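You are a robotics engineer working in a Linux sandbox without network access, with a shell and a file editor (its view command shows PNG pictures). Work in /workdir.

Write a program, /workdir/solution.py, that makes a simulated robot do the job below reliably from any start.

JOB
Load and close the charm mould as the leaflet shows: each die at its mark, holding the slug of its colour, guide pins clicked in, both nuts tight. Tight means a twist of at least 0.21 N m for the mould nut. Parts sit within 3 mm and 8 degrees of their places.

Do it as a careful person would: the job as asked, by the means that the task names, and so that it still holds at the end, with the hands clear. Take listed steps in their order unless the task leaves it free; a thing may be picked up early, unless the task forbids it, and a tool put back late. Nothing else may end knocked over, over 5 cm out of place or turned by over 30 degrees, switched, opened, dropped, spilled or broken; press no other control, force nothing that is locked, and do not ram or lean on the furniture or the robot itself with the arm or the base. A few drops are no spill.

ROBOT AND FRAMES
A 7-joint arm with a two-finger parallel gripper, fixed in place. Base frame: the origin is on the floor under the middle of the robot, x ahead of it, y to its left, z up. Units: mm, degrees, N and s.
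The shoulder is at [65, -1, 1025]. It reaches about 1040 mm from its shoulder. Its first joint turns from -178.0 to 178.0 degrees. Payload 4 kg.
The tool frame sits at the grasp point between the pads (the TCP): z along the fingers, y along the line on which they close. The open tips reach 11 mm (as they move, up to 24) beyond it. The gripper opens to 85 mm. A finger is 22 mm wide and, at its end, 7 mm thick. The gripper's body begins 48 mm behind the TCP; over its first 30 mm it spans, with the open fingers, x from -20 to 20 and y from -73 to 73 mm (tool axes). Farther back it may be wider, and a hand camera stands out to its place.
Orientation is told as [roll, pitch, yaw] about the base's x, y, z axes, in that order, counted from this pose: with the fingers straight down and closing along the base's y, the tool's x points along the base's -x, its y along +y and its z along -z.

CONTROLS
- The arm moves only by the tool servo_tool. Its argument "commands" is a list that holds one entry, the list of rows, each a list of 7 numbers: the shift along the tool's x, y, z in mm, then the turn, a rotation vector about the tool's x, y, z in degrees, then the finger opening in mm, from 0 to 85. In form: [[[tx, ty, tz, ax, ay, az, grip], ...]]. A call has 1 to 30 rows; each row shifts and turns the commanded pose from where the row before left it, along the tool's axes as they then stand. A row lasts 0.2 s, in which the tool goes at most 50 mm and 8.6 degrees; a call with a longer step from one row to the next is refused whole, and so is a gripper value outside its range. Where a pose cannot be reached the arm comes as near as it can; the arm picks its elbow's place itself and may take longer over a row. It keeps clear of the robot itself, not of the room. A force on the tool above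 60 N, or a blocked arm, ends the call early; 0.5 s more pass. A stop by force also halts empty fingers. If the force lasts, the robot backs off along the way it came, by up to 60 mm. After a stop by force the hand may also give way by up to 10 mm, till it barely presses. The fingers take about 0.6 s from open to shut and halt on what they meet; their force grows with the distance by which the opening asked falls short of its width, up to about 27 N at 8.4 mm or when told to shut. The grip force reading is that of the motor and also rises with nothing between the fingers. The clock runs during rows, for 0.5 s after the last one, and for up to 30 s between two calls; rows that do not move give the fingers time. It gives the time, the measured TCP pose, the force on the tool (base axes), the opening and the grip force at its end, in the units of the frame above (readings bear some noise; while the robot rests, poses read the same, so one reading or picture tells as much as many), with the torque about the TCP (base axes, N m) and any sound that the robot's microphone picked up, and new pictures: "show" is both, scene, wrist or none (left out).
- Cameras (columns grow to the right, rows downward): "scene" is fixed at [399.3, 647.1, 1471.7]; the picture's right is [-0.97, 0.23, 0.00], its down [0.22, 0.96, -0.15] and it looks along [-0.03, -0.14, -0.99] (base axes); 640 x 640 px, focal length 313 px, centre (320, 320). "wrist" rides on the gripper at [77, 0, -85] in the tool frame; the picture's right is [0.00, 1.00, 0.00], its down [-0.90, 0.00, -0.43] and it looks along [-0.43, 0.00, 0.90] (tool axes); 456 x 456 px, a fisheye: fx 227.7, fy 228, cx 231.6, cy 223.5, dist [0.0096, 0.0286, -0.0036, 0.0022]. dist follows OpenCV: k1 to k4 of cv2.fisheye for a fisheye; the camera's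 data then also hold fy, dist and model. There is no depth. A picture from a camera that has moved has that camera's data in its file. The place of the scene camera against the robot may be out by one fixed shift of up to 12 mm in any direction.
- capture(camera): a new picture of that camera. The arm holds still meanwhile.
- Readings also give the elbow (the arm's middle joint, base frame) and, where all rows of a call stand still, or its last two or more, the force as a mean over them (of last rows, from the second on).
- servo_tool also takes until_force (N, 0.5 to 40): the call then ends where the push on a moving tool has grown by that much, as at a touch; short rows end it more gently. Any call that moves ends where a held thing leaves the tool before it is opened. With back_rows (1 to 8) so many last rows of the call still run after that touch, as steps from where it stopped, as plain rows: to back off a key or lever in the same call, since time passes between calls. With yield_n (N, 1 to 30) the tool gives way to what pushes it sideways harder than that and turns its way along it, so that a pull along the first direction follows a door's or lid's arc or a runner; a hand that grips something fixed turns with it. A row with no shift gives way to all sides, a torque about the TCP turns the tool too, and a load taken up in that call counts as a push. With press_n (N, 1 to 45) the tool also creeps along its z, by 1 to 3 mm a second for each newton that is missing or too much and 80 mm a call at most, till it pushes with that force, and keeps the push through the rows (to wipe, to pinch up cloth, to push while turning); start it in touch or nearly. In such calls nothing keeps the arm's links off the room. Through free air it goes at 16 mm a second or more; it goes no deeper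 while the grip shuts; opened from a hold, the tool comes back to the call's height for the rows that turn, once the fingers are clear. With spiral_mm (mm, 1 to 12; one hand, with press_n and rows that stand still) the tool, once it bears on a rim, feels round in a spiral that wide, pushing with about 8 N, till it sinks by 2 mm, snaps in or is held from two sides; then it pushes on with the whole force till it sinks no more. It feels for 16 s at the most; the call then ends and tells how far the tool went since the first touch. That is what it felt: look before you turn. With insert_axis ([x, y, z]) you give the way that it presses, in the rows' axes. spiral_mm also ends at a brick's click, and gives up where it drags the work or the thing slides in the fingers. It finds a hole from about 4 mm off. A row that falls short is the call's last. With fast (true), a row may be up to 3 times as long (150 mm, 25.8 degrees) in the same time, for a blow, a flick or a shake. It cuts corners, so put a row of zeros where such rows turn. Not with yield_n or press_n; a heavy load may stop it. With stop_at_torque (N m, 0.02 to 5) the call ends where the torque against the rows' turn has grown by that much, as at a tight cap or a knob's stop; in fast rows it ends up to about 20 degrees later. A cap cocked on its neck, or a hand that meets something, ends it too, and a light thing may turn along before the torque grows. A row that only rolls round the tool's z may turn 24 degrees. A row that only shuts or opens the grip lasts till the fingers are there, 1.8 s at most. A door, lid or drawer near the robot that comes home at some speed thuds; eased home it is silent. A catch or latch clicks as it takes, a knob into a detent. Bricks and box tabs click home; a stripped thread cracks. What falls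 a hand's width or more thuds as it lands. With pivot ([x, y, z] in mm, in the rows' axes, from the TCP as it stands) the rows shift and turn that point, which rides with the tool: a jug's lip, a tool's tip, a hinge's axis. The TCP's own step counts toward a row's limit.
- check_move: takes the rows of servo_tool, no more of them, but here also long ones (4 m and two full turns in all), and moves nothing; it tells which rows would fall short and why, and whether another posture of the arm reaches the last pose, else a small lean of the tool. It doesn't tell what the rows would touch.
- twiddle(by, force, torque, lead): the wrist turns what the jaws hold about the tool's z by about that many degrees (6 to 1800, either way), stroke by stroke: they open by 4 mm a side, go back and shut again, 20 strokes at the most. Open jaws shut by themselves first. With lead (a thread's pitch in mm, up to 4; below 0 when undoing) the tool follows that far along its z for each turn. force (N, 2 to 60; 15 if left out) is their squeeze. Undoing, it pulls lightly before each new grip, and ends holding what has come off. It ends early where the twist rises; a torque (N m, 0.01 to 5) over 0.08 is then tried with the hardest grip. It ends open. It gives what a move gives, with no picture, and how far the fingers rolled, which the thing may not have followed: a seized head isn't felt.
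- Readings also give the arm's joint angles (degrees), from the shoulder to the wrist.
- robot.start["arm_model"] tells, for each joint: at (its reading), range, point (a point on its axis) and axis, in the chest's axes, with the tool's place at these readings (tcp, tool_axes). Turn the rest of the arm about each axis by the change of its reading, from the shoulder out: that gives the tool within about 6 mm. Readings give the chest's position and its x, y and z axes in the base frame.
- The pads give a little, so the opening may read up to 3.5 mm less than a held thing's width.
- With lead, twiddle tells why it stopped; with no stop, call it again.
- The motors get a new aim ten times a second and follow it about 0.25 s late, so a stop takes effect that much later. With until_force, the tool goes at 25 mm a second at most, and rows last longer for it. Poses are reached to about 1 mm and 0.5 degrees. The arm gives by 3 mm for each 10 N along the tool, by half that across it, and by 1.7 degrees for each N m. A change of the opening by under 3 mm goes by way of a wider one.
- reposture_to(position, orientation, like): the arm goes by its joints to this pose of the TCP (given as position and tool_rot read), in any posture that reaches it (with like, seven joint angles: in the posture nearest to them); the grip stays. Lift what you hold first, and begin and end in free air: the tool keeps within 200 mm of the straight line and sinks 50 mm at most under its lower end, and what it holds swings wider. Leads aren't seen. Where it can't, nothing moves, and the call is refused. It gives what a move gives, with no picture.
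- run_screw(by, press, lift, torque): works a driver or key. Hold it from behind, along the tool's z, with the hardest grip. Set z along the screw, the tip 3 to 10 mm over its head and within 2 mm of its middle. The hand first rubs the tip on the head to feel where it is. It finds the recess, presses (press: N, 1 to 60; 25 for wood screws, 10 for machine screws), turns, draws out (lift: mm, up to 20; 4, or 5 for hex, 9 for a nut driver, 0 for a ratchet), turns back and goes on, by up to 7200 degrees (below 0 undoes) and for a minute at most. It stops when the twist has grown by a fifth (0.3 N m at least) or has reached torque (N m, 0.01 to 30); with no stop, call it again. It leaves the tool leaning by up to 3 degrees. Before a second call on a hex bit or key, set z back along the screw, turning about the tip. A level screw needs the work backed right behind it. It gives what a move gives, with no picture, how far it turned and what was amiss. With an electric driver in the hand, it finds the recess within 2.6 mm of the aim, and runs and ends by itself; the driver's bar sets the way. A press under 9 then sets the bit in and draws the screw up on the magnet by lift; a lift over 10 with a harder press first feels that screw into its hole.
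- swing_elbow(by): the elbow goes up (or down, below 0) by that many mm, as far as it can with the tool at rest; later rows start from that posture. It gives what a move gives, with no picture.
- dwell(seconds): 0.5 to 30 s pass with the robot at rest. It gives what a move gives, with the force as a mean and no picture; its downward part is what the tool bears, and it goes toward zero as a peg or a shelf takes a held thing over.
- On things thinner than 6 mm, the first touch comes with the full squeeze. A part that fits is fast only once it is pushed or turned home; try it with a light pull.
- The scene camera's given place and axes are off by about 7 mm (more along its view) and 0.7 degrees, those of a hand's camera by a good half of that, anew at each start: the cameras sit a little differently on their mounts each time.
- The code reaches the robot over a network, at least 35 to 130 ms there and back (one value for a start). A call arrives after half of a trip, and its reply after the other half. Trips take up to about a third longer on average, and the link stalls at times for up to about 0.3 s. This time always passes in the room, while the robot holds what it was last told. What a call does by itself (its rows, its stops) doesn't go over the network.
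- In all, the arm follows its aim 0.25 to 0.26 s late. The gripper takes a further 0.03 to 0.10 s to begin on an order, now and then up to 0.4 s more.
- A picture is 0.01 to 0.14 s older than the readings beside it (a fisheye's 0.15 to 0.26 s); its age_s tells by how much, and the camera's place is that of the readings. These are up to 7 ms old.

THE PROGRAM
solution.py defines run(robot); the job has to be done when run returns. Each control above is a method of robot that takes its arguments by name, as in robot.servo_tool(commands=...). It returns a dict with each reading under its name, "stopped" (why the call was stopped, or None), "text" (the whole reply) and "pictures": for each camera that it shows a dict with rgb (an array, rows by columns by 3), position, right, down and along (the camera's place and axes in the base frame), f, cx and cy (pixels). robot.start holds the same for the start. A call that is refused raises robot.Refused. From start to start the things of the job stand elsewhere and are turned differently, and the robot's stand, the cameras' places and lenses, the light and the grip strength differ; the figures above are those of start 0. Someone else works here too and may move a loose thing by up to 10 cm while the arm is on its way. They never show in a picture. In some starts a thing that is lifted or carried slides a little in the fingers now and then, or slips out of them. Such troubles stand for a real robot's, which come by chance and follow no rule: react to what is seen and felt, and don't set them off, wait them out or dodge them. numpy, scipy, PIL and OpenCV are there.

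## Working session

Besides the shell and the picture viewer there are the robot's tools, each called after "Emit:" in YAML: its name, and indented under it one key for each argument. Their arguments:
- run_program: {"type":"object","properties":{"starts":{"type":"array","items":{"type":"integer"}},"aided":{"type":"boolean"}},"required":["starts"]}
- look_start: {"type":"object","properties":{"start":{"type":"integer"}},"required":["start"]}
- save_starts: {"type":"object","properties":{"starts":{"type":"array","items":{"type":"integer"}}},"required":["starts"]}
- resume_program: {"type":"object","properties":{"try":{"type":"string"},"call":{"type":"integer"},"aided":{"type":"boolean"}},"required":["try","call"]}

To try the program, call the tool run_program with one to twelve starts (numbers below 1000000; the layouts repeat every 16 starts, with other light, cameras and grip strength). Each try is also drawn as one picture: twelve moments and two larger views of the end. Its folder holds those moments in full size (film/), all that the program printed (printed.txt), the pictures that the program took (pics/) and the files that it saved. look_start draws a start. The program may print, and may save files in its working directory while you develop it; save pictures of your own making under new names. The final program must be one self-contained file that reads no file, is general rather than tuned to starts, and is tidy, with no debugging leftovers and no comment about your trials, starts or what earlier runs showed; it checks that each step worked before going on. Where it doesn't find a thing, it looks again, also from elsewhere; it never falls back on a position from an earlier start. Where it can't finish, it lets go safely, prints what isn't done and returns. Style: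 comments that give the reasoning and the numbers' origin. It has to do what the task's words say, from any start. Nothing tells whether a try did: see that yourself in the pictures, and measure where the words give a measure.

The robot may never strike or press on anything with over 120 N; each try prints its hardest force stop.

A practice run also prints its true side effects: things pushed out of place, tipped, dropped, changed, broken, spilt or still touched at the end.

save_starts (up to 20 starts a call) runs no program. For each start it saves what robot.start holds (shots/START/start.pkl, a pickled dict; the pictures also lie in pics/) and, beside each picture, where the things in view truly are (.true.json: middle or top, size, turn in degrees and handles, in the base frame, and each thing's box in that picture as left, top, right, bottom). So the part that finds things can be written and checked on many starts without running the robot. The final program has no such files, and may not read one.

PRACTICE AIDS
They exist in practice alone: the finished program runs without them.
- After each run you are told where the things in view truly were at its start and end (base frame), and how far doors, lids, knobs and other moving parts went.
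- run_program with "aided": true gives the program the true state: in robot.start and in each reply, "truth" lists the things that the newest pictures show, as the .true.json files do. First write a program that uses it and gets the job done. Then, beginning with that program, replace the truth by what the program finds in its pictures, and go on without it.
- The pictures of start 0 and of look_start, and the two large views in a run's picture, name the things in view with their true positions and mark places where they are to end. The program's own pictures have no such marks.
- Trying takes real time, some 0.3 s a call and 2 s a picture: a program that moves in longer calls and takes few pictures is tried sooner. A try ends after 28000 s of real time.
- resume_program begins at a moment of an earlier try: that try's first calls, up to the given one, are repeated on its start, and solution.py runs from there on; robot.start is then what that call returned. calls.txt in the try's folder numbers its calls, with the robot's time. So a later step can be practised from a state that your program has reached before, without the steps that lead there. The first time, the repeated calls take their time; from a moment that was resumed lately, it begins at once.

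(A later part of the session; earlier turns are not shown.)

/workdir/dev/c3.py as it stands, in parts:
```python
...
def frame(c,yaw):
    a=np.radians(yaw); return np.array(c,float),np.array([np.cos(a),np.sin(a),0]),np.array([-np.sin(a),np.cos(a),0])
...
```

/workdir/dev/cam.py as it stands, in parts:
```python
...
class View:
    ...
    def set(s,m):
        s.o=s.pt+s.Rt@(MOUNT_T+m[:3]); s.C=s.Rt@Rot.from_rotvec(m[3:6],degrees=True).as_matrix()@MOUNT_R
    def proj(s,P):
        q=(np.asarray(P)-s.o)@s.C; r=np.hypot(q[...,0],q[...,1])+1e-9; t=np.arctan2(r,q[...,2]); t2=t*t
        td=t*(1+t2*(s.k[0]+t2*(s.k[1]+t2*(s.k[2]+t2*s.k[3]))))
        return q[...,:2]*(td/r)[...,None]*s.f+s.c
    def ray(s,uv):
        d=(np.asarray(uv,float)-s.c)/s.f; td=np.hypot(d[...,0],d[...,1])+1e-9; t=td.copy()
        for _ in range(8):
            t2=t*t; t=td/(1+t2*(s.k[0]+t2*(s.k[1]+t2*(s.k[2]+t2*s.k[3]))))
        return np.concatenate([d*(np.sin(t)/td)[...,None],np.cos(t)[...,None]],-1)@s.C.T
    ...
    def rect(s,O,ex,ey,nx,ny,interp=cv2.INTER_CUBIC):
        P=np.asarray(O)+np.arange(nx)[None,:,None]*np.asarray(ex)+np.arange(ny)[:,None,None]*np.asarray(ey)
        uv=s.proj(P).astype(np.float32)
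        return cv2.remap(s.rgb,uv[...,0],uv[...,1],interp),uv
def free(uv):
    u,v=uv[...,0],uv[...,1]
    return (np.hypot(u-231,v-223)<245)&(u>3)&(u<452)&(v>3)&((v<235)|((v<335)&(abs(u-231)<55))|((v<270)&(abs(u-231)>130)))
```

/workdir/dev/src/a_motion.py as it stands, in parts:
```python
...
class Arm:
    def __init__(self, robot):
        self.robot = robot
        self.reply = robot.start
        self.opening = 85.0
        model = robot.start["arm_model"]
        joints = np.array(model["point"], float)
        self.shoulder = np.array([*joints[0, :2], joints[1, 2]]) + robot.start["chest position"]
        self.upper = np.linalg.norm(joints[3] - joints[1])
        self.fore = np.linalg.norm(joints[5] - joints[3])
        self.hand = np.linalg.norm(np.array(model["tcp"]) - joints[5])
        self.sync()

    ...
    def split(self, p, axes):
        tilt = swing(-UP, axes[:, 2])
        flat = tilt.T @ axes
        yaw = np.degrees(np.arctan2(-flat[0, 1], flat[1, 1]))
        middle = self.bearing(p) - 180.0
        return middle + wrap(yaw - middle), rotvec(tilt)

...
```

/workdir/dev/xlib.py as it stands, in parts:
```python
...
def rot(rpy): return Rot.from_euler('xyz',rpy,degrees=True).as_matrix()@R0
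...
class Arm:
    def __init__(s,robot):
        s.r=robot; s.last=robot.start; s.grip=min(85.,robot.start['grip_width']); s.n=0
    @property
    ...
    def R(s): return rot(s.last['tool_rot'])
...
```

View /workdir/pics/a.png

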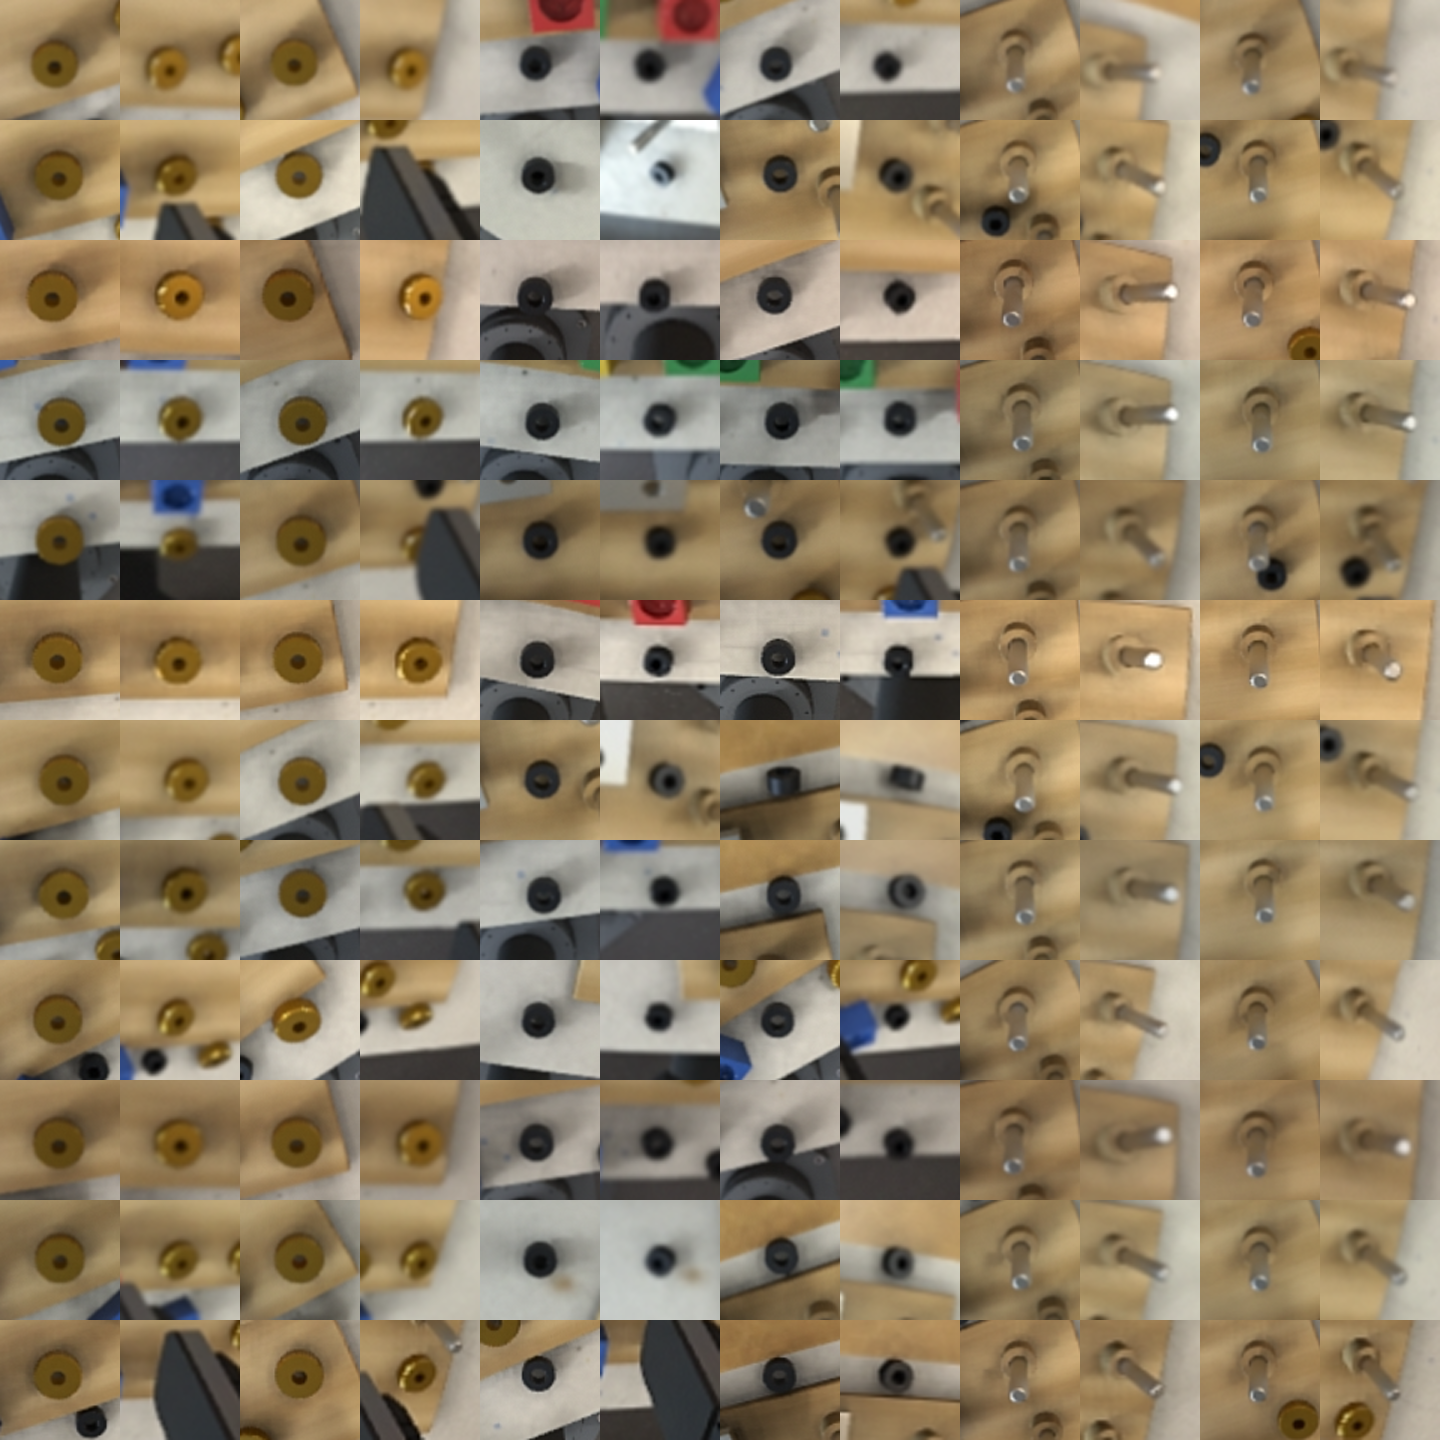

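```bash
cd /workdir/dev && cat > d4.py <<'EOF'
from cam import *
import glob,sys
def logs():
    return sorted(glob.glob('../runs/009_start*/log.pkl')+glob.glob('../runs/010_start*/log.pkl'),key=lambda s:int(s.split('start')[1][:2]))
S={}
def add(k,v,P):
    uv=v.proj(P).astype(np.float32); ok=free(uv)
    if not ok.all(): return
    px=cv2.remap(v.rgb,uv[None,:,0],uv[None,:,1],cv2.INTER_LINEAR)[0].astype(np.float32)/255
    S.setdefault(k,[]).append(np.median(px,0))
a=np.linspace(0,2*np.pi,12,endpoint=False); ring=np.c_[np.cos(a),np.sin(a),0*a]
import json
for f in logs():
    log=pickle.load(open(f,'rb'))
    V=[View(l['pic'],l['read']) for l in log]
    T={}
    for l in log[1:8]:
        for t in l['truth']: T[(t['name'],tuple(np.round(np.array(t['centre'])/8)))]=t
    for i in range(1,10):
        v=V[i]
        for t in T.values():
            c=np.array(t['centre'],float); n=t['name']
            y=np.radians(t['yaw']); R=np.array([[np.cos(y),-np.sin(y),0],[np.sin(y),np.cos(y),0],[0,0,1]])
            if 'die' in n: add(n,v,c+[0,0,3]+ring*12)
            if 'nut' in n: add(n,v,c+[0,0,3]+ring*8)
            if 'collar' in n: add(n,v,c+ring*4)
            if 'plate' in n:
                add('handle',v,c+[0,0,5]+ring*4); add('plate',v,c+R@[70,0,-7]+ring*12); add('wood',v,c+R@[0,-50,-25]+ring*6); add('wood',v,c+R@[160,-20,-25]+ring*6)
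                add('table',v,c+R@[-165,-60,-34]+ring*10)
            if 'base' in n: add('base',v,c+R@[0,33,-16]+ring*6)
for k,p in sorted(S.items()):
    h=cv2.cvtColor(np.array(p,np.float32)[None],cv2.COLOR_RGB2HSV)[0]
    if 'heart' in k: h[:,0]=(h[:,0]+180)%360-180
    print(f'{k:14s}',len(h),'H',np.percentile(h[:,0],[1,10,50,90,99]).round(0),'S',np.percentile(h[:,1],[1,10,50,90,99]),'V',np.percentile(h[:,2],[1,10,50,90,99]))
# mosaics
ims=[]
for f in logs():
    log=pickle.load(open(f,'rb')); v=View(log[3]['pic'],log[3]['read'])
    b=[t for l in log[1:8] for t in l['truth'] if 'base' in t['name']][0]
    ex=np.array([1,-1,0])/2**.5*1.6; ey=np.array([-1,-1,0])/2**.5*1.6
    im,_=v.rect(np.array([*b['centre'][:2],790])-230*ex-170*ey,ex,ey,380,300); ims.append(im[...,::-1])
cv2.imwrite('../pics/a.png',np.vstack([np.hstack(ims[i:i+4]) for i in range(0,16,4)]))
EOF
python3 d4.py
```

```text
base           105 H [ 30.  39. 171. 205. 209.] S [0.   0.03 0.07 0.13 0.15] V [0.4  0.48 0.6  0.94 1.  ]
butterfly die  81 H [103. 117. 128. 134. 138.] S [0.32 0.39 0.48 0.53 0.56] V [0.28 0.32 0.4  0.47 0.51]
flower die     64 H [212. 219. 221. 224. 226.] S [0.39 0.49 0.59 0.66 0.68] V [0.32 0.44 0.52 0.6  0.63]
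handle         104 H [  0.  28.  60. 214. 319.] S [0.01 0.02 0.09 0.18 0.23] V [0.17 0.2  0.25 0.36 0.41]
heart die      77 H [-3. -1.  1.  4.  7.] S [0.47 0.57 0.64 0.69 0.75] V [0.39 0.44 0.53 0.59 0.63]
mould nut      148 H [36. 39. 41. 43. 50.] S [0.31 0.6  0.73 0.79 0.81] V [0.36 0.4  0.51 0.78 0.96]
plate          86 H [  0.  36.  48. 185. 206.] S [0.01 0.04 0.09 0.19 0.23] V [0.48 0.51 0.76 0.98 1.  ]
star die       84 H [42. 44. 48. 51. 54.] S [0.47 0.56 0.7  0.78 0.81] V [0.36 0.46 0.59 0.72 0.86]
steel collar   172 H [  0.  27.  60. 215. 266.] S [0.01 0.03 0.1  0.21 0.39] V [0.09 0.13 0.18 0.31 0.55]
table          124 H [ 27.  36.  51.  92. 239.] S [0.02 0.03 0.05 0.1  0.16] V [0.27 0.56 0.72 0.83 0.92]
wood           195 H [34. 35. 37. 40. 49.] S [0.2  0.34 0.41 0.45 0.47] V [0.35 0.53 0.61 0.69 0.75]
```

View /workdir/pics/a.png

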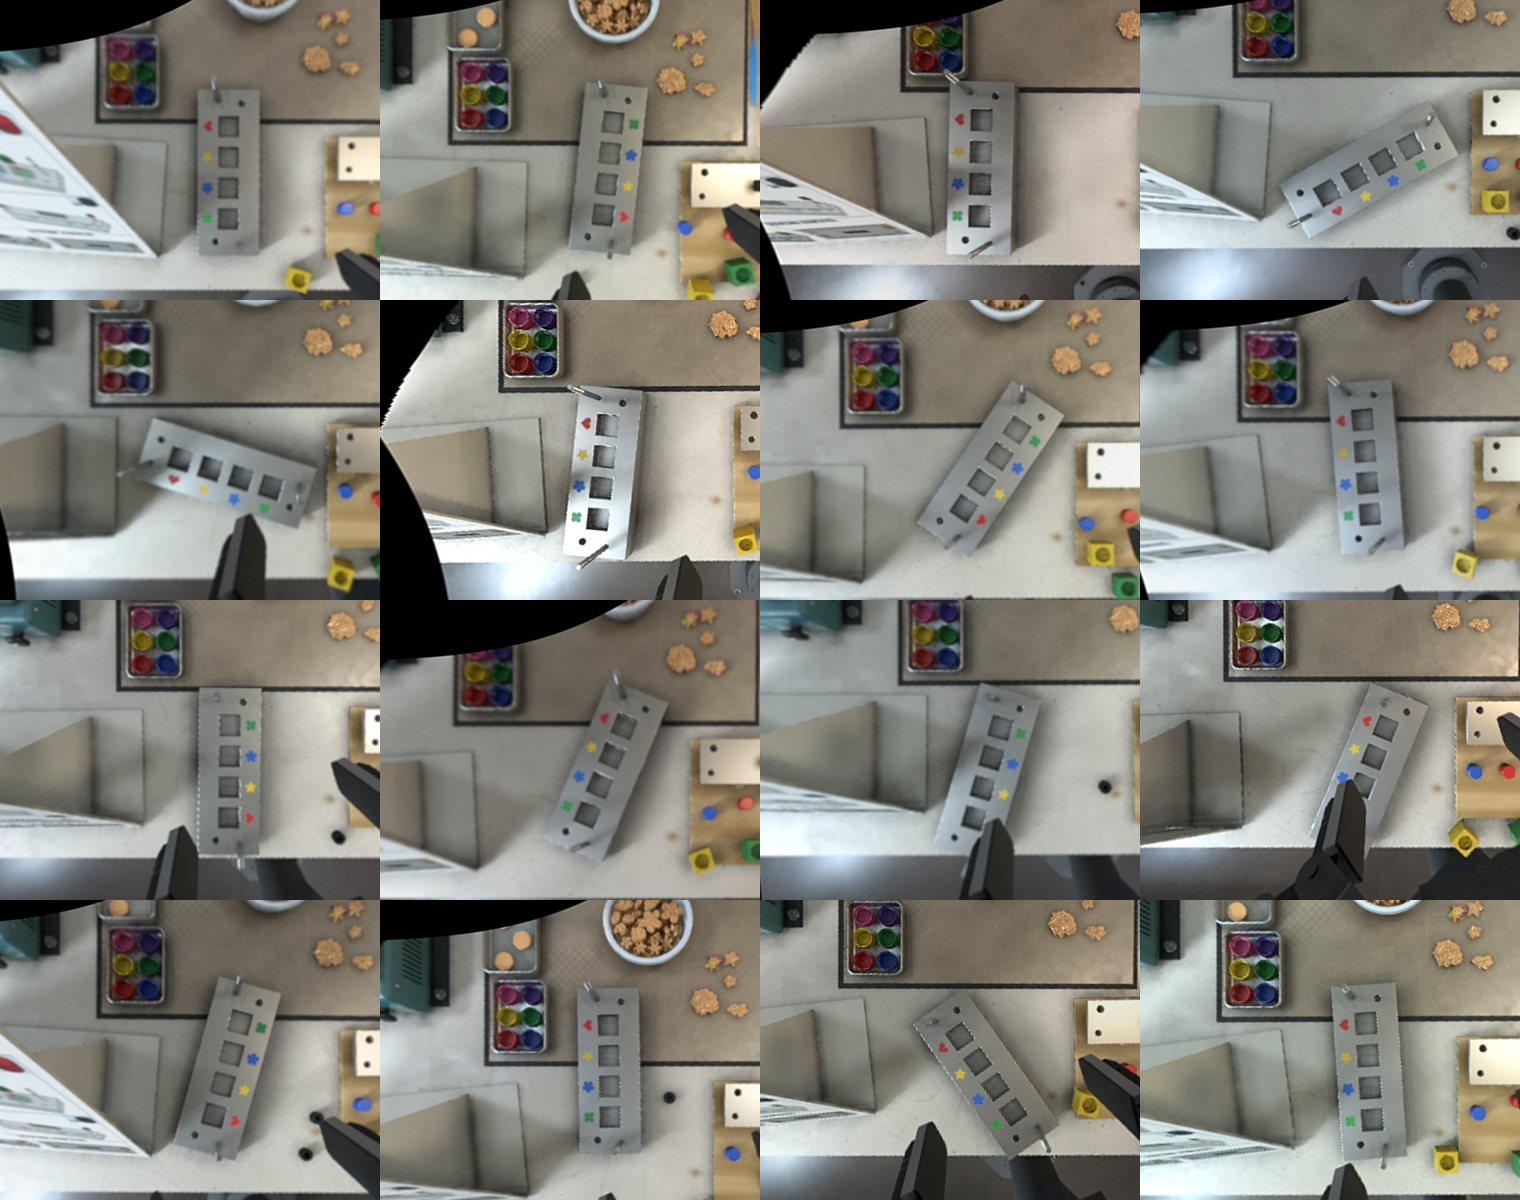

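```bash
cd /workdir/dev
cat > e1.py <<'EOF'
from cam import *
import glob,sys,time,itertools
def logs():
    return sorted(glob.glob('../runs/009_start*/log.pkl')+glob.glob('../runs/010_start*/log.pkl'),key=lambda s:int(s.split('start')[1][:2]))
vv,uu=np.mgrid[:456,:456]; mask=free(np.dstack([uu,vv])).astype(np.uint8)
sift=cv2.SIFT_create(contrastThreshold=0.015,enable_precise_upscale=True)
import matplotlib; matplotlib.use('Agg'); import matplotlib.pyplot as plt
EOF
python3 -c "import matplotlib" ; sed -i '$d' e1.py; cat >> e1.py <<'EOF'
ims=[]
for f in logs():
    t0=time.time()
    log=pickle.load(open(f,'rb')); V=[View(l['pic'],l['read']) for l in log[:10]]
    F=[]
    for v in V:
        k,d=sift.detectAndCompute(cv2.cvtColor(v.rgb,cv2.COLOR_RGB2GRAY),mask); F.append((np.array([p.pt for p in k]),d))
    pairs=[]
    for i,j in itertools.combinations(range(len(V)),2):
        if np.linalg.norm(V[i].o-V[j].o)<30: continue
        m=np.array([(a.queryIdx,a.trainIdx) for a,b in cv2.BFMatcher().knnMatch(F[i][1],F[j][1],k=2) if a.distance<0.75*b.distance])
        if len(m): pairs.append((i,j,F[i][0][m[:,0]],F[j][0][m[:,1]]))
    def res(m):
        for v in V: v.set(m)
        out=[]
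        for i,j,a,b in pairs:
            da,db=V[i].ray(a),V[j].ray(b); t=V[j].o-V[i].o; t/=np.linalg.norm(t)
            na,nb=np.cross(t,da),np.cross(t,db)
            out.append(228*np.sum(na*db,1)/np.sqrt(np.sum(na**2,1)+np.sum(nb**2,1)))
        return np.concatenate(out)
    x=np.zeros(6)
    for fs in (2,.3): r=least_squares(res,x,loss='cauchy',f_scale=fs); x=r.x
    good=abs(res(x))<.6; P=[]
    for i,j,a,b in pairs:
        da,db=V[i].ray(a),V[j].ray(b); t=V[j].o-V[i].o; n=np.cross(da,db); s=np.sum(np.cross(t,db)*n,1)/np.sum(n*n,1)
        P.append(np.c_[V[i].o+da*s[:,None],np.linalg.norm(n,axis=1),s])
    P=np.vstack(P); P=P[good&(P[:,3]>.12)&(P[:,4]>50)]
    z=P[:,2]; h,e=np.histogram(z,np.arange(700,900,2)); 
    hi=P[(z>880)&(z<1100)]
    print(f[8:19],len(r.fun),good.sum(),x,np.median(abs(r.fun[good])).round(2),np.sqrt(np.diag(np.linalg.inv(r.jac.T@r.jac)))[:3]*.3,'mode',e[h.argmax()]+1,len(hi),round(time.time()-t0,1))
    im=np.full((300,380,3),255,np.uint8)
    for p in P[z>760]: cv2.circle(im,(int(p[0]/4+100),int(299-p[1]/4)),1,(0,0,255) if p[2]>880 else (255,0,0) if p[2]>830 else (150,150,150),-1)
    ims.append(im)
cv2.imwrite('../pics/a.png',np.vstack([np.hstack(ims[i:i+4]) for i in range(0,16,4)]))
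EOF
python3 e1.py
```

```text
010_start16 1756 862 [  4.17   2.39 -11.37  -0.38   0.28  -0.13] 0.23 [0.16 0.11 0.44] mode 811 1 2.7
010_start17 2225 1137 [-1.53  1.21 -5.51  0.09 -0.09 -0.1 ] 0.21 [0.19 0.21 0.38] mode 783 2 2.4
009_start18 1261 204 [-1.14  5.03  2.09 -0.08 -0.4  -0.03] 0.23 [0.44 0.38 0.73] mode 799 3 6.8
010_start19 2075 650 [ 1.03  0.12  7.16  0.09 -0.32  0.24] 0.24 [0.21 0.16 0.5 ] mode 779 1 2.4
010_start20 1770 798 [-1.33  0.56 -5.72 -0.02  0.12 -0.02] 0.23 [0.25 0.19 0.41] mode 793 1 3.1
010_start21 1294 433 [-2.57  1.63 -1.   -0.15  0.32  0.3 ] 0.18 [0.3  0.22 0.51] mode 781 0 2.4
009_start22 1936 671 [-1.16  0.12 -1.95  0.44  0.18  0.16] 0.29 [0.21 0.18 0.52] mode 789 1 3.0
009_start23 1470 479 [-2.52 -1.33 -2.21  0.01 -0.28  0.18] 0.25 [0.28 0.25 0.58] mode 785 0 2.2
009_start24 1830 709 [ 3.57  1.42 -4.82  0.02 -0.4   0.07] 0.23 [0.23 0.2  0.41] mode 785 2 2.3
010_start25 1514 554 [-1.02  1.12  5.18 -0.41  0.41  0.08] 0.27 [0.23 0.18 0.51] mode 783 0 2.5
010_start26 1617 581 [-1.1  -1.56 -6.52 -0.32  0.22 -0.04] 0.27 [0.28 0.24 0.55] mode 785 11 2.9
010_start27 1911 1021 [-0.14  1.42 -6.79  0.12 -0.2   0.04] 0.19 [0.2  0.2  0.51] mode 783 3 2.1
010_start28 2122 708 [-4.84  5.92  0.86  0.07 -0.01 -0.63] 0.28 [0.11 0.13 0.32] mode 813 1 2.7
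010_start29 2165 1012 [ 2.13  1.12 -8.88 -0.1   0.28  0.2 ] 0.23 [0.22 0.23 0.47] mode 783 0 3.2
010_start30 1574 518 [ 0.12  3.04 -6.27 -0.26  0.22 -0.43] 0.21 [0.25 0.22 0.58] mode 781 0 3.1
010_start31 2222 606 [-0.76 -2.33  7.82 -0.11 -0.18  0.17] 0.29 [0.14 0.19 0.48] mode 783 1 3.3Traceback (most recent call last):
  File "<string>", line 1, in <module>
    import matplotlib
ModuleNotFoundError: No module named 'matplotlib'
```

View /workdir/pics/a.png

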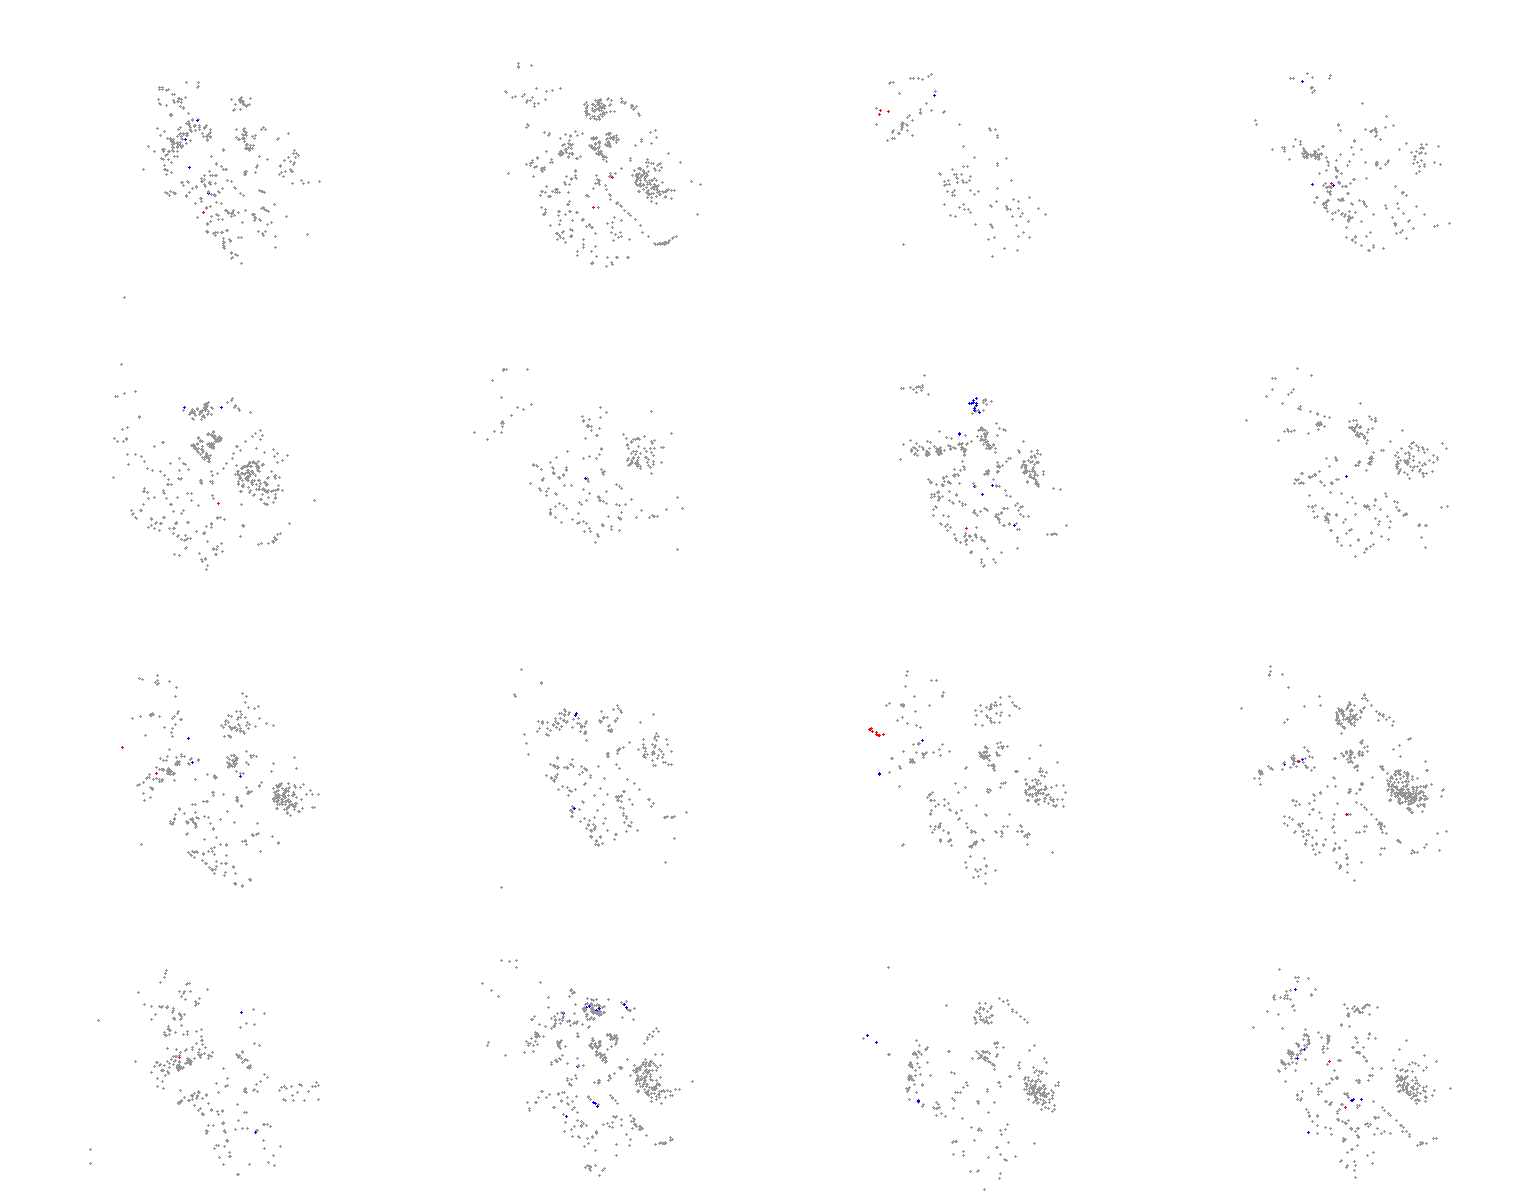

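```bash
cd /workdir/dev && cat > d5.py <<'EOF'
from cam import *
import glob
ims=[]
for s in (0,1,4,7,9,11,12,2):
    st=pickle.load(open(f'../shots/{s}/start.pkl','rb')); p=st['pictures']['scene']
    C=np.array([p['right'],p['down'],p['along']]).T; R=rot(st['tool_rot'])
    pr=lambda P:(lambda q:q[...,:2]/q[...,2:]*p['f']+[p['cx'],p['cy']])((np.array(st['position'])+np.array(P,float)@R.T-p['position'])@C)
    c=pr([0,0,-130]); k=3
    im=cv2.resize(cv2.getRectSubPix(p['rgb'],(130,170),tuple(map(float,c))),None,fx=k,fy=k,interpolation=cv2.INTER_CUBIC)[...,::-1].copy()
    for P,col in [([0,0,0],(0,0,255)),([77,0,-85],(0,255,0)),([100,0,-85],(0,255,255)),([0,0,-310],(255,0,0)),([0,0,-160],(255,0,0)),([80,0,-170],(255,0,255)),([-80,0,-170],(255,255,0))]:
        cv2.circle(im,tuple(((pr(P)-c+[65,85])*k).astype(int)),3,col,-1)
    ims.append(im)
cv2.imwrite('../pics/a.png',np.vstack([np.hstack(ims[i:i+4]) for i in range(0,8,4)]))
EOF
python3 d5.py
```

```text
(no output)
```

View /workdir/pics/a.png

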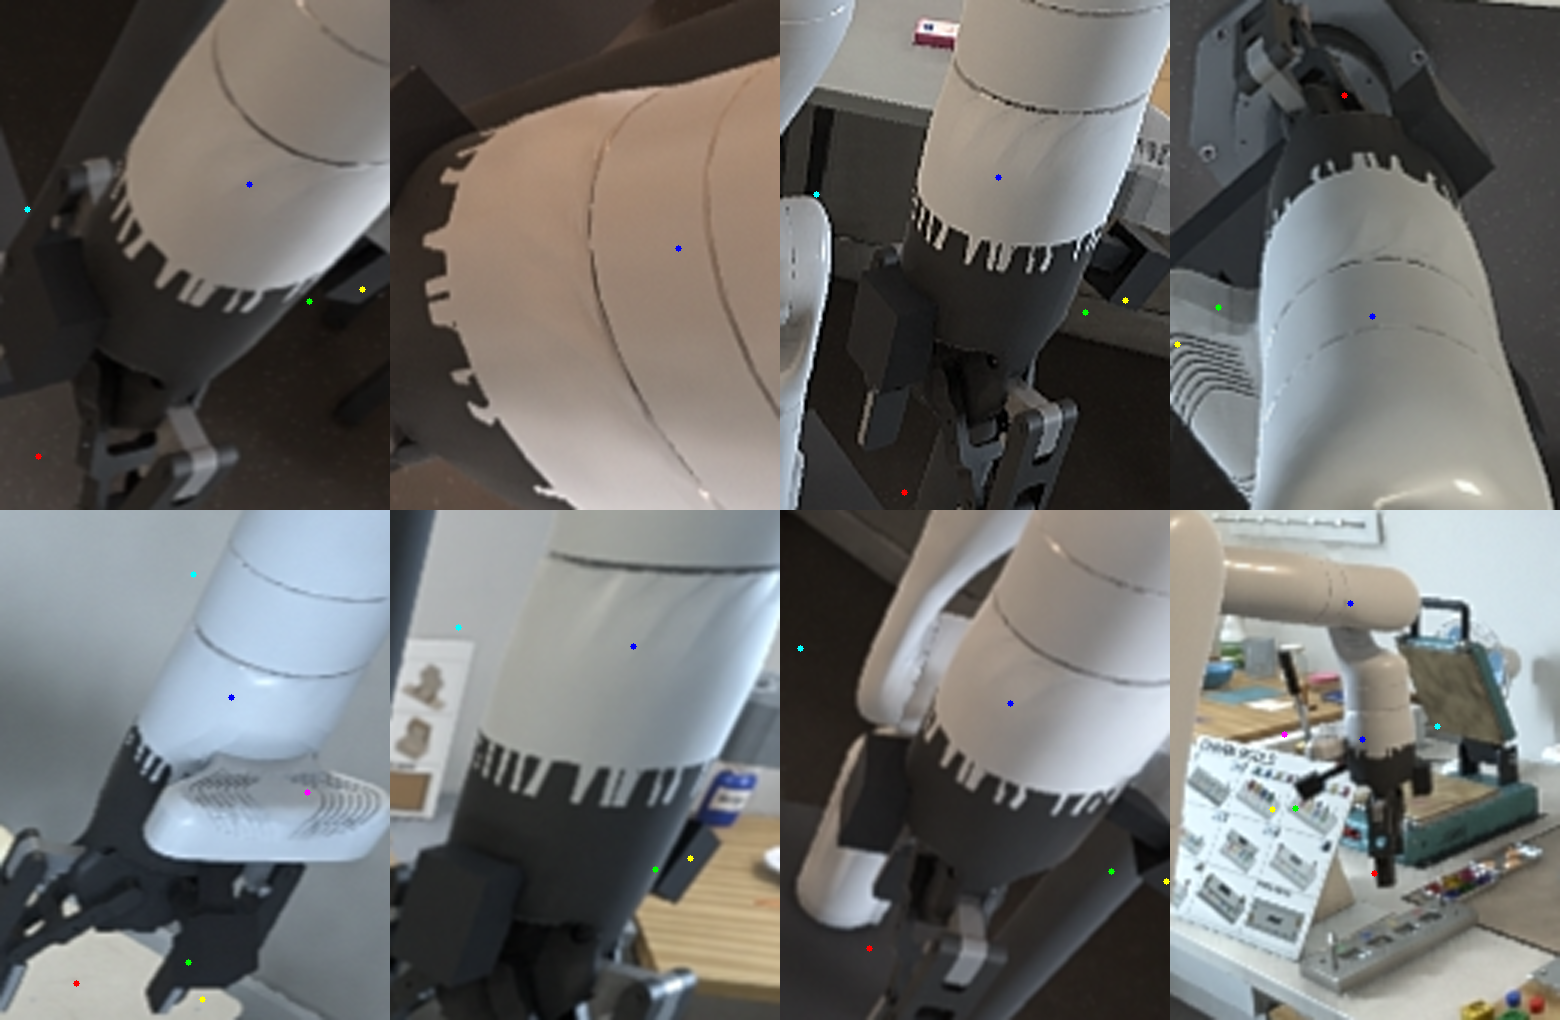

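```bash
cd /workdir/dev && cat > src/a_basics.py <<'EOF'
"""Loads and closes the charm mould.

The wrist camera is calibrated on the scene itself, every part is found by its colour and measured by
fitting its outline in several pictures, each grip is planned against a height map of what stands
around, and each placing is checked by touch and by a picture. Units: mm, degrees, N, N m.
"""
import itertools

import cv2
import numpy as np
from scipy import ndimage
from scipy.optimize import least_squares
from scipy.spatial.transform import Rotation

X, Y, UP = np.eye(3)
FINGERS_DOWN = np.diag([-1.0, 1.0, -1.0])


class Setback(Exception):
    """A step went wrong in a way that a fresh look and another try may cure."""


def turn(axis, degrees):
    """Rotation matrices about an axis; degrees may be an array."""
    vectors = np.multiply.outer(np.asarray(degrees, float), np.asarray(axis, float))
    return Rotation.from_rotvec(vectors.reshape(-1, 3), degrees=True).as_matrix().reshape(*vectors.shape, 3)


def rotvec(matrix):
    return Rotation.from_matrix(matrix).as_rotvec(degrees=True)


def norm(v):
    return np.linalg.norm(v, axis=-1)


def unit(v):
    return v / (norm(v)[..., None] + 1e-12)


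def dot(a, b):
    return np.sum(a * b, axis=-1)


def wrap(degrees):
    return (degrees + 180.0) % 360.0 - 180.0


def angle(a, b):
    return np.degrees(np.arccos(np.clip(dot(unit(a), unit(b)), -1.0, 1.0)))


def angle_about(axis, a, b):
    return np.degrees(np.arctan2(dot(np.cross(a, b), axis), dot(a, b)))


def heading(v):
    return np.degrees(np.arctan2(v[..., 1], v[..., 0]))


def swing(a, b):
    """The smallest turn that takes direction a to direction b."""
    return turn(unit(np.cross(a, b)), angle(a, b))


def ramp(value, zero, one):
    return np.clip((value - zero) / (one - zero), 0.0, 1.0)


def hand_axes(yaw, lean=0.0):
    """Fingers down, leaning about their closing line; a positive lean lifts the camera."""
    return turn(UP, yaw) @ turn(Y, lean) @ FINGERS_DOWN


class Pose:
    """A place and three axes (the columns of R). Called on points, it carries them out of its frame."""

    def __init__(self, p, R=np.eye(3)):
        self.p, self.R = np.array(p, float), np.array(R, float)

    def __call__(self, points):
        return np.asarray(points, float) @ self.R.T + self.p

    def __matmul__(self, other):
        return Pose(self(other.p), self.R @ other.R)

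    def __add__(self, shift):
        return Pose(self.p + shift, self.R)

    @property
    def inverse(self):
        return Pose(-self.p @ self.R, self.R.T)

    def turned(self, rotation, about):
        return Pose(about + rotation @ (self.p - about), rotation @ self.R)


EOF
cat > src/b_arm.py <<'EOF'
# ---------------------------------------------------------------------------------------------- arm

class Arm:
    """Absolute moves on top of servo_tool's relative rows."""

    def __init__(self, robot):
        self.robot = robot
        self.reply = robot.start
        self.opening = 85.0
        self.aim = self.pose
        model = robot.start["arm_model"]
        joints = np.array(model["point"], float)
        self.shoulder = np.array([*joints[0, :2], joints[1, 2]]) + robot.start["chest position"]
        self.upper = norm(joints[3] - joints[1])
        self.fore = norm(joints[5] - joints[3])
        self.hand = norm(np.array(model["tcp"]) - joints[5])

    @property
    def pose(self):
        turned = Rotation.from_euler("xyz", self.reply["tool_rot"], degrees=True).as_matrix()
        return Pose(self.reply["position"], turned @ FINGERS_DOWN)

    @property
    def width(self):
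        return self.reply["grip_width"]

    def bearing(self, p):
        return heading(p - self.shoulder)

    def posture(self, p, R):
        """Joint angles for tool poses with the elbow straight up, and the reach left over."""
        tool = R[..., 2]
        wrist = p - self.hand * tool - self.shoulder
        span = np.minimum(norm(wrist), self.upper + self.fore - 1e-3)
        at_shoulder = np.arccos((self.upper ** 2 + span ** 2 - self.fore ** 2) / (2 * self.upper * span))
        at_elbow = np.arccos((span ** 2 - self.upper ** 2 - self.fore ** 2) / (2 * self.upper * self.fore))
        lift = np.radians(angle(wrist, UP)) - at_shoulder
        out = unit(wrist * [1, 1, 0])
        fore = np.sin(lift + at_elbow)[..., None] * out + np.cos(lift + at_elbow)[..., None] * UP
        hinge = unit(np.cross(fore, tool))
        joints = [heading(wrist), np.degrees(lift), 0 * lift, np.degrees(at_elbow),
                  angle_about(-fore, np.cross(UP, out), hinge), angle(fore, tool),
                  angle_about(-tool, hinge, -R[..., 1])]
        return np.stack(joints, -1), self.upper + self.fore - norm(wrist)

    def strain(self, p, R):
        """0 for an easy pose, growing toward the joints' limits, infinite beyond them."""
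        joints, spare = self.posture(p, R)
        q = np.abs(joints)
        near = np.stack([ramp(spare, 45, 8), ramp(q[..., 3], 125, 140), ramp(q[..., 4], 50, 100),
                         ramp(q[..., 5], 30, 12), ramp(q[..., 5], 100, 113), ramp(q[..., 6], 100, 155)])
        return np.where(near.max(0) < 1, (near ** 2).sum(0), np.inf)

    def _split(self, pose):
        """Yaw, unwound so that it never crosses the last joint's gap, and the tilt as a rotation vector."""
        tilt = swing(-UP, pose.R[:, 2])
        yaw = heading(tilt.T @ pose.R[:, 1]) - 90
        middle = self.bearing(pose.p) - 180
        return middle + wrap(yaw - middle), rotvec(tilt)

    def path(self, start, end, step=48.0):
        """Poses along the straight line, spaced within a row's limits of 50 mm and 8.6 degrees."""
        (yaw0, tilt0), (yaw1, tilt1) = self._split(start), self._split(end)
        degrees = np.hypot(yaw1 - yaw0, norm(tilt1 - tilt0))
        count = int(np.ceil(max(norm(end.p - start.p) / step, degrees / 8.0, 1)))
        return [Pose(start.p + s * (end.p - start.p),
                     turn(tilt0 + s * (tilt1 - tilt0), 1) @ hand_axes(yaw0 + s * (yaw1 - yaw0)))
                for s in np.arange(1, count + 1) / count]

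    def follow(self, poses, still=0, opening=None, **options):
        """Goes through the poses and then rests for some rows, in which the fingers go to the opening."""
        rows, last = [], self.aim
        for pose in poses:
            step = last.inverse @ pose
            rows.append([*step.p, *rotvec(step.R), self.opening])
            last = pose
        if opening is not None:
            self.opening = float(np.clip(opening, 0, 85))
        rows += [[0] * 6 + [self.opening]] * still
        show = options.pop("show", "none")
        for k in range(0, len(rows), 30):
            self.reply = self.robot.servo_tool(commands=[[[float(v) for v in row] for row in rows[k:k + 30]]],
                                               show=show if k + 30 >= len(rows) else "none", **options)
            if self.reply["stopped"] or any("out of reach" in key for key in self.reply):
                self.aim = self.pose
                return False
        # Pressing and feeling shift the commanded pose unseen; the arm follows to about 1 mm otherwise.
        self.aim = last if norm(self.pose.p - last.p) < 2.5 else self.pose
        return True

    def move(self, pose, step=48.0, **options):
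        return self.follow(self.path(self.aim, pose, step), **options)

    def grip(self, opening):
        self.follow([], still=1, opening=opening)

    def square_elbow(self):
        """Turning the hand lets the elbow creep sideways, toward the post on the robot's stand."""
        pose = self.pose
        try:
            self.reply = self.robot.reposture_to(position=self.reply["position"], orientation=self.reply["tool_rot"],
                                                 like=self.posture(pose.p, pose.R)[0].tolist())
        except self.robot.Refused:
            self.reply = self.robot.swing_elbow(by=100)
        self.aim = self.pose


EOF
rm src/a_motion.py
cat > x8.py <<'EOF'
import pickle,time
def run(robot):
    a=Arm(robot); log=[dict(tag='start',pic=robot.start['pictures']['wrist'],read={k:v for k,v in robot.start.items() if k!='pictures'},truth=robot.start['truth'])]
    def shot(tag,pose):
        ok=a.move(pose,still=2,show='wrist')
        print(tag,ok,a.reply['clock'],a.reply['joint angles'],a.posture(a.pose.p,a.pose.R)[0].round(),a.strain(pose.p,pose.R).round(2),[v for k,v in a.reply.items() if 'reach' in k],a.reply['stopped'])
        if 'wrist' in a.reply.get('pictures',{}):
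            log.append(dict(tag=tag,pic=a.reply['pictures']['wrist'],read={k:v for k,v in a.reply.items() if k!='pictures'},truth=a.reply['truth']))
    def pol(b,r,z,dy,lean): return Pose(a.shoulder+[r*np.cos(np.radians(b)),r*np.sin(np.radians(b)),z],hand_axes(b+dy,lean))
    def sq(mode):
        t=a.reply['clock']; q=a.reply['joint angles']; p=a.pose.p
        if mode: a.square_elbow()
        else: a.reply=robot.swing_elbow(by=100); a.aim=a.pose
        print('SQ',mode,round(a.reply['clock']-t,1),q,a.reply['joint angles'],(a.pose.p-p).round(1))
    b=a.bearing(a.pose.p)
    a.move(Pose(pol(b,470,55,0,0).p,a.pose.R)); print(a.reply['stopped'],[v for k,v in a.reply.items() if 'reach' in k])
    for v in [(82,490,55,-40,-20),(76,480,55,-34,-20),(70,490,55,-28,-15),(45,520,50,-45,-20),(55,550,40,-110,0)]: shot('survey',pol(*v))
    sq(1)
    for v in [(62,600,45,-180,25),(42,540,-10,-180,0)]: shot('survey',pol(*v))
    sq(0)
    for v in [(20,560,-20,-180,20),(22,500,-10,-260,0),(42,450,10,-225,-20)]: shot('survey',pol(*v))
    sq(1)
    pickle.dump(log,open('log.pkl','wb'))
EOF
cat src/a_basics.py src/b_arm.py x8.py > ../solution.py; cd ..; python3 -c "
import solution as s,pickle,numpy as np
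class R: start=pickle.load(open('shots/0/start.pkl','rb'))
a=s.Arm(R); print(a.posture(a.pose.p,a.pose.R),R.start['joint angles'],a.upper,a.fore,a.hand,a.shoulder)
log=pickle.load(open('runs/010_start16/log.pkl','rb'))
for l in log[:4]+log[29:]:
    a.reply=l['read']; print(a.posture(a.pose.p,a.pose.R)[0].round(),a.reply['joint angles'])
print(len(a.path(s.Pose([400,400,900],s.hand_axes(0)),s.Pose([300,500,900],s.hand_axes(-100,20)))))
"
```

```text
(array([ 7.93693928e+01,  1.99515753e+01,  0.00000000e+00,  8.31129372e+01,
       -3.59479026e-16,  7.69354875e+01,  1.00630607e+02]), np.float64(180.56131943193418)) [79.2, 20.0, 0.0, 83.1, 0.0, 76.9, 100.8] 420.7432233560037 314.49389501228796 309.50006462034867 [  60.     0.  1024.8]
[ 58.  16.   0.  86.  -0.  77. 122.] [56.1, 16.4, -2.0, 86.2, 0.6, 77.5, 121.9]
[ 40.  31.   0.  60.   0.  89. 140.] [40.7, 31.4, 2.1, 60.0, -1.1, 88.6, 141.2]
[54. 33.  0. 60.  0. 87. 78.] [58.5, 32.6, 9.5, 60.3, -5.1, 87.6, 81.7]
[68. 25.  0. 79.  0. 60. -0.] [82.9, 26.0, 23.6, 79.7, -13.0, 61.3, 9.9]
[ 98.  47.   0.  55.  36.  45. 125.] [97.2, 47.1, -1.9, 55.1, 38.2, 45.2, 124.6]
[101.  55.   0.  42.  35.  51. 126.] [100.5, 55.0, -2.6, 41.5, 37.5, 52.0, 125.7]
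[ 95.  47.   0.  60.  37.  39. 125.] [94.5, 46.7, -0.3, 59.8, 37.2, 39.6, 125.1]
13
```

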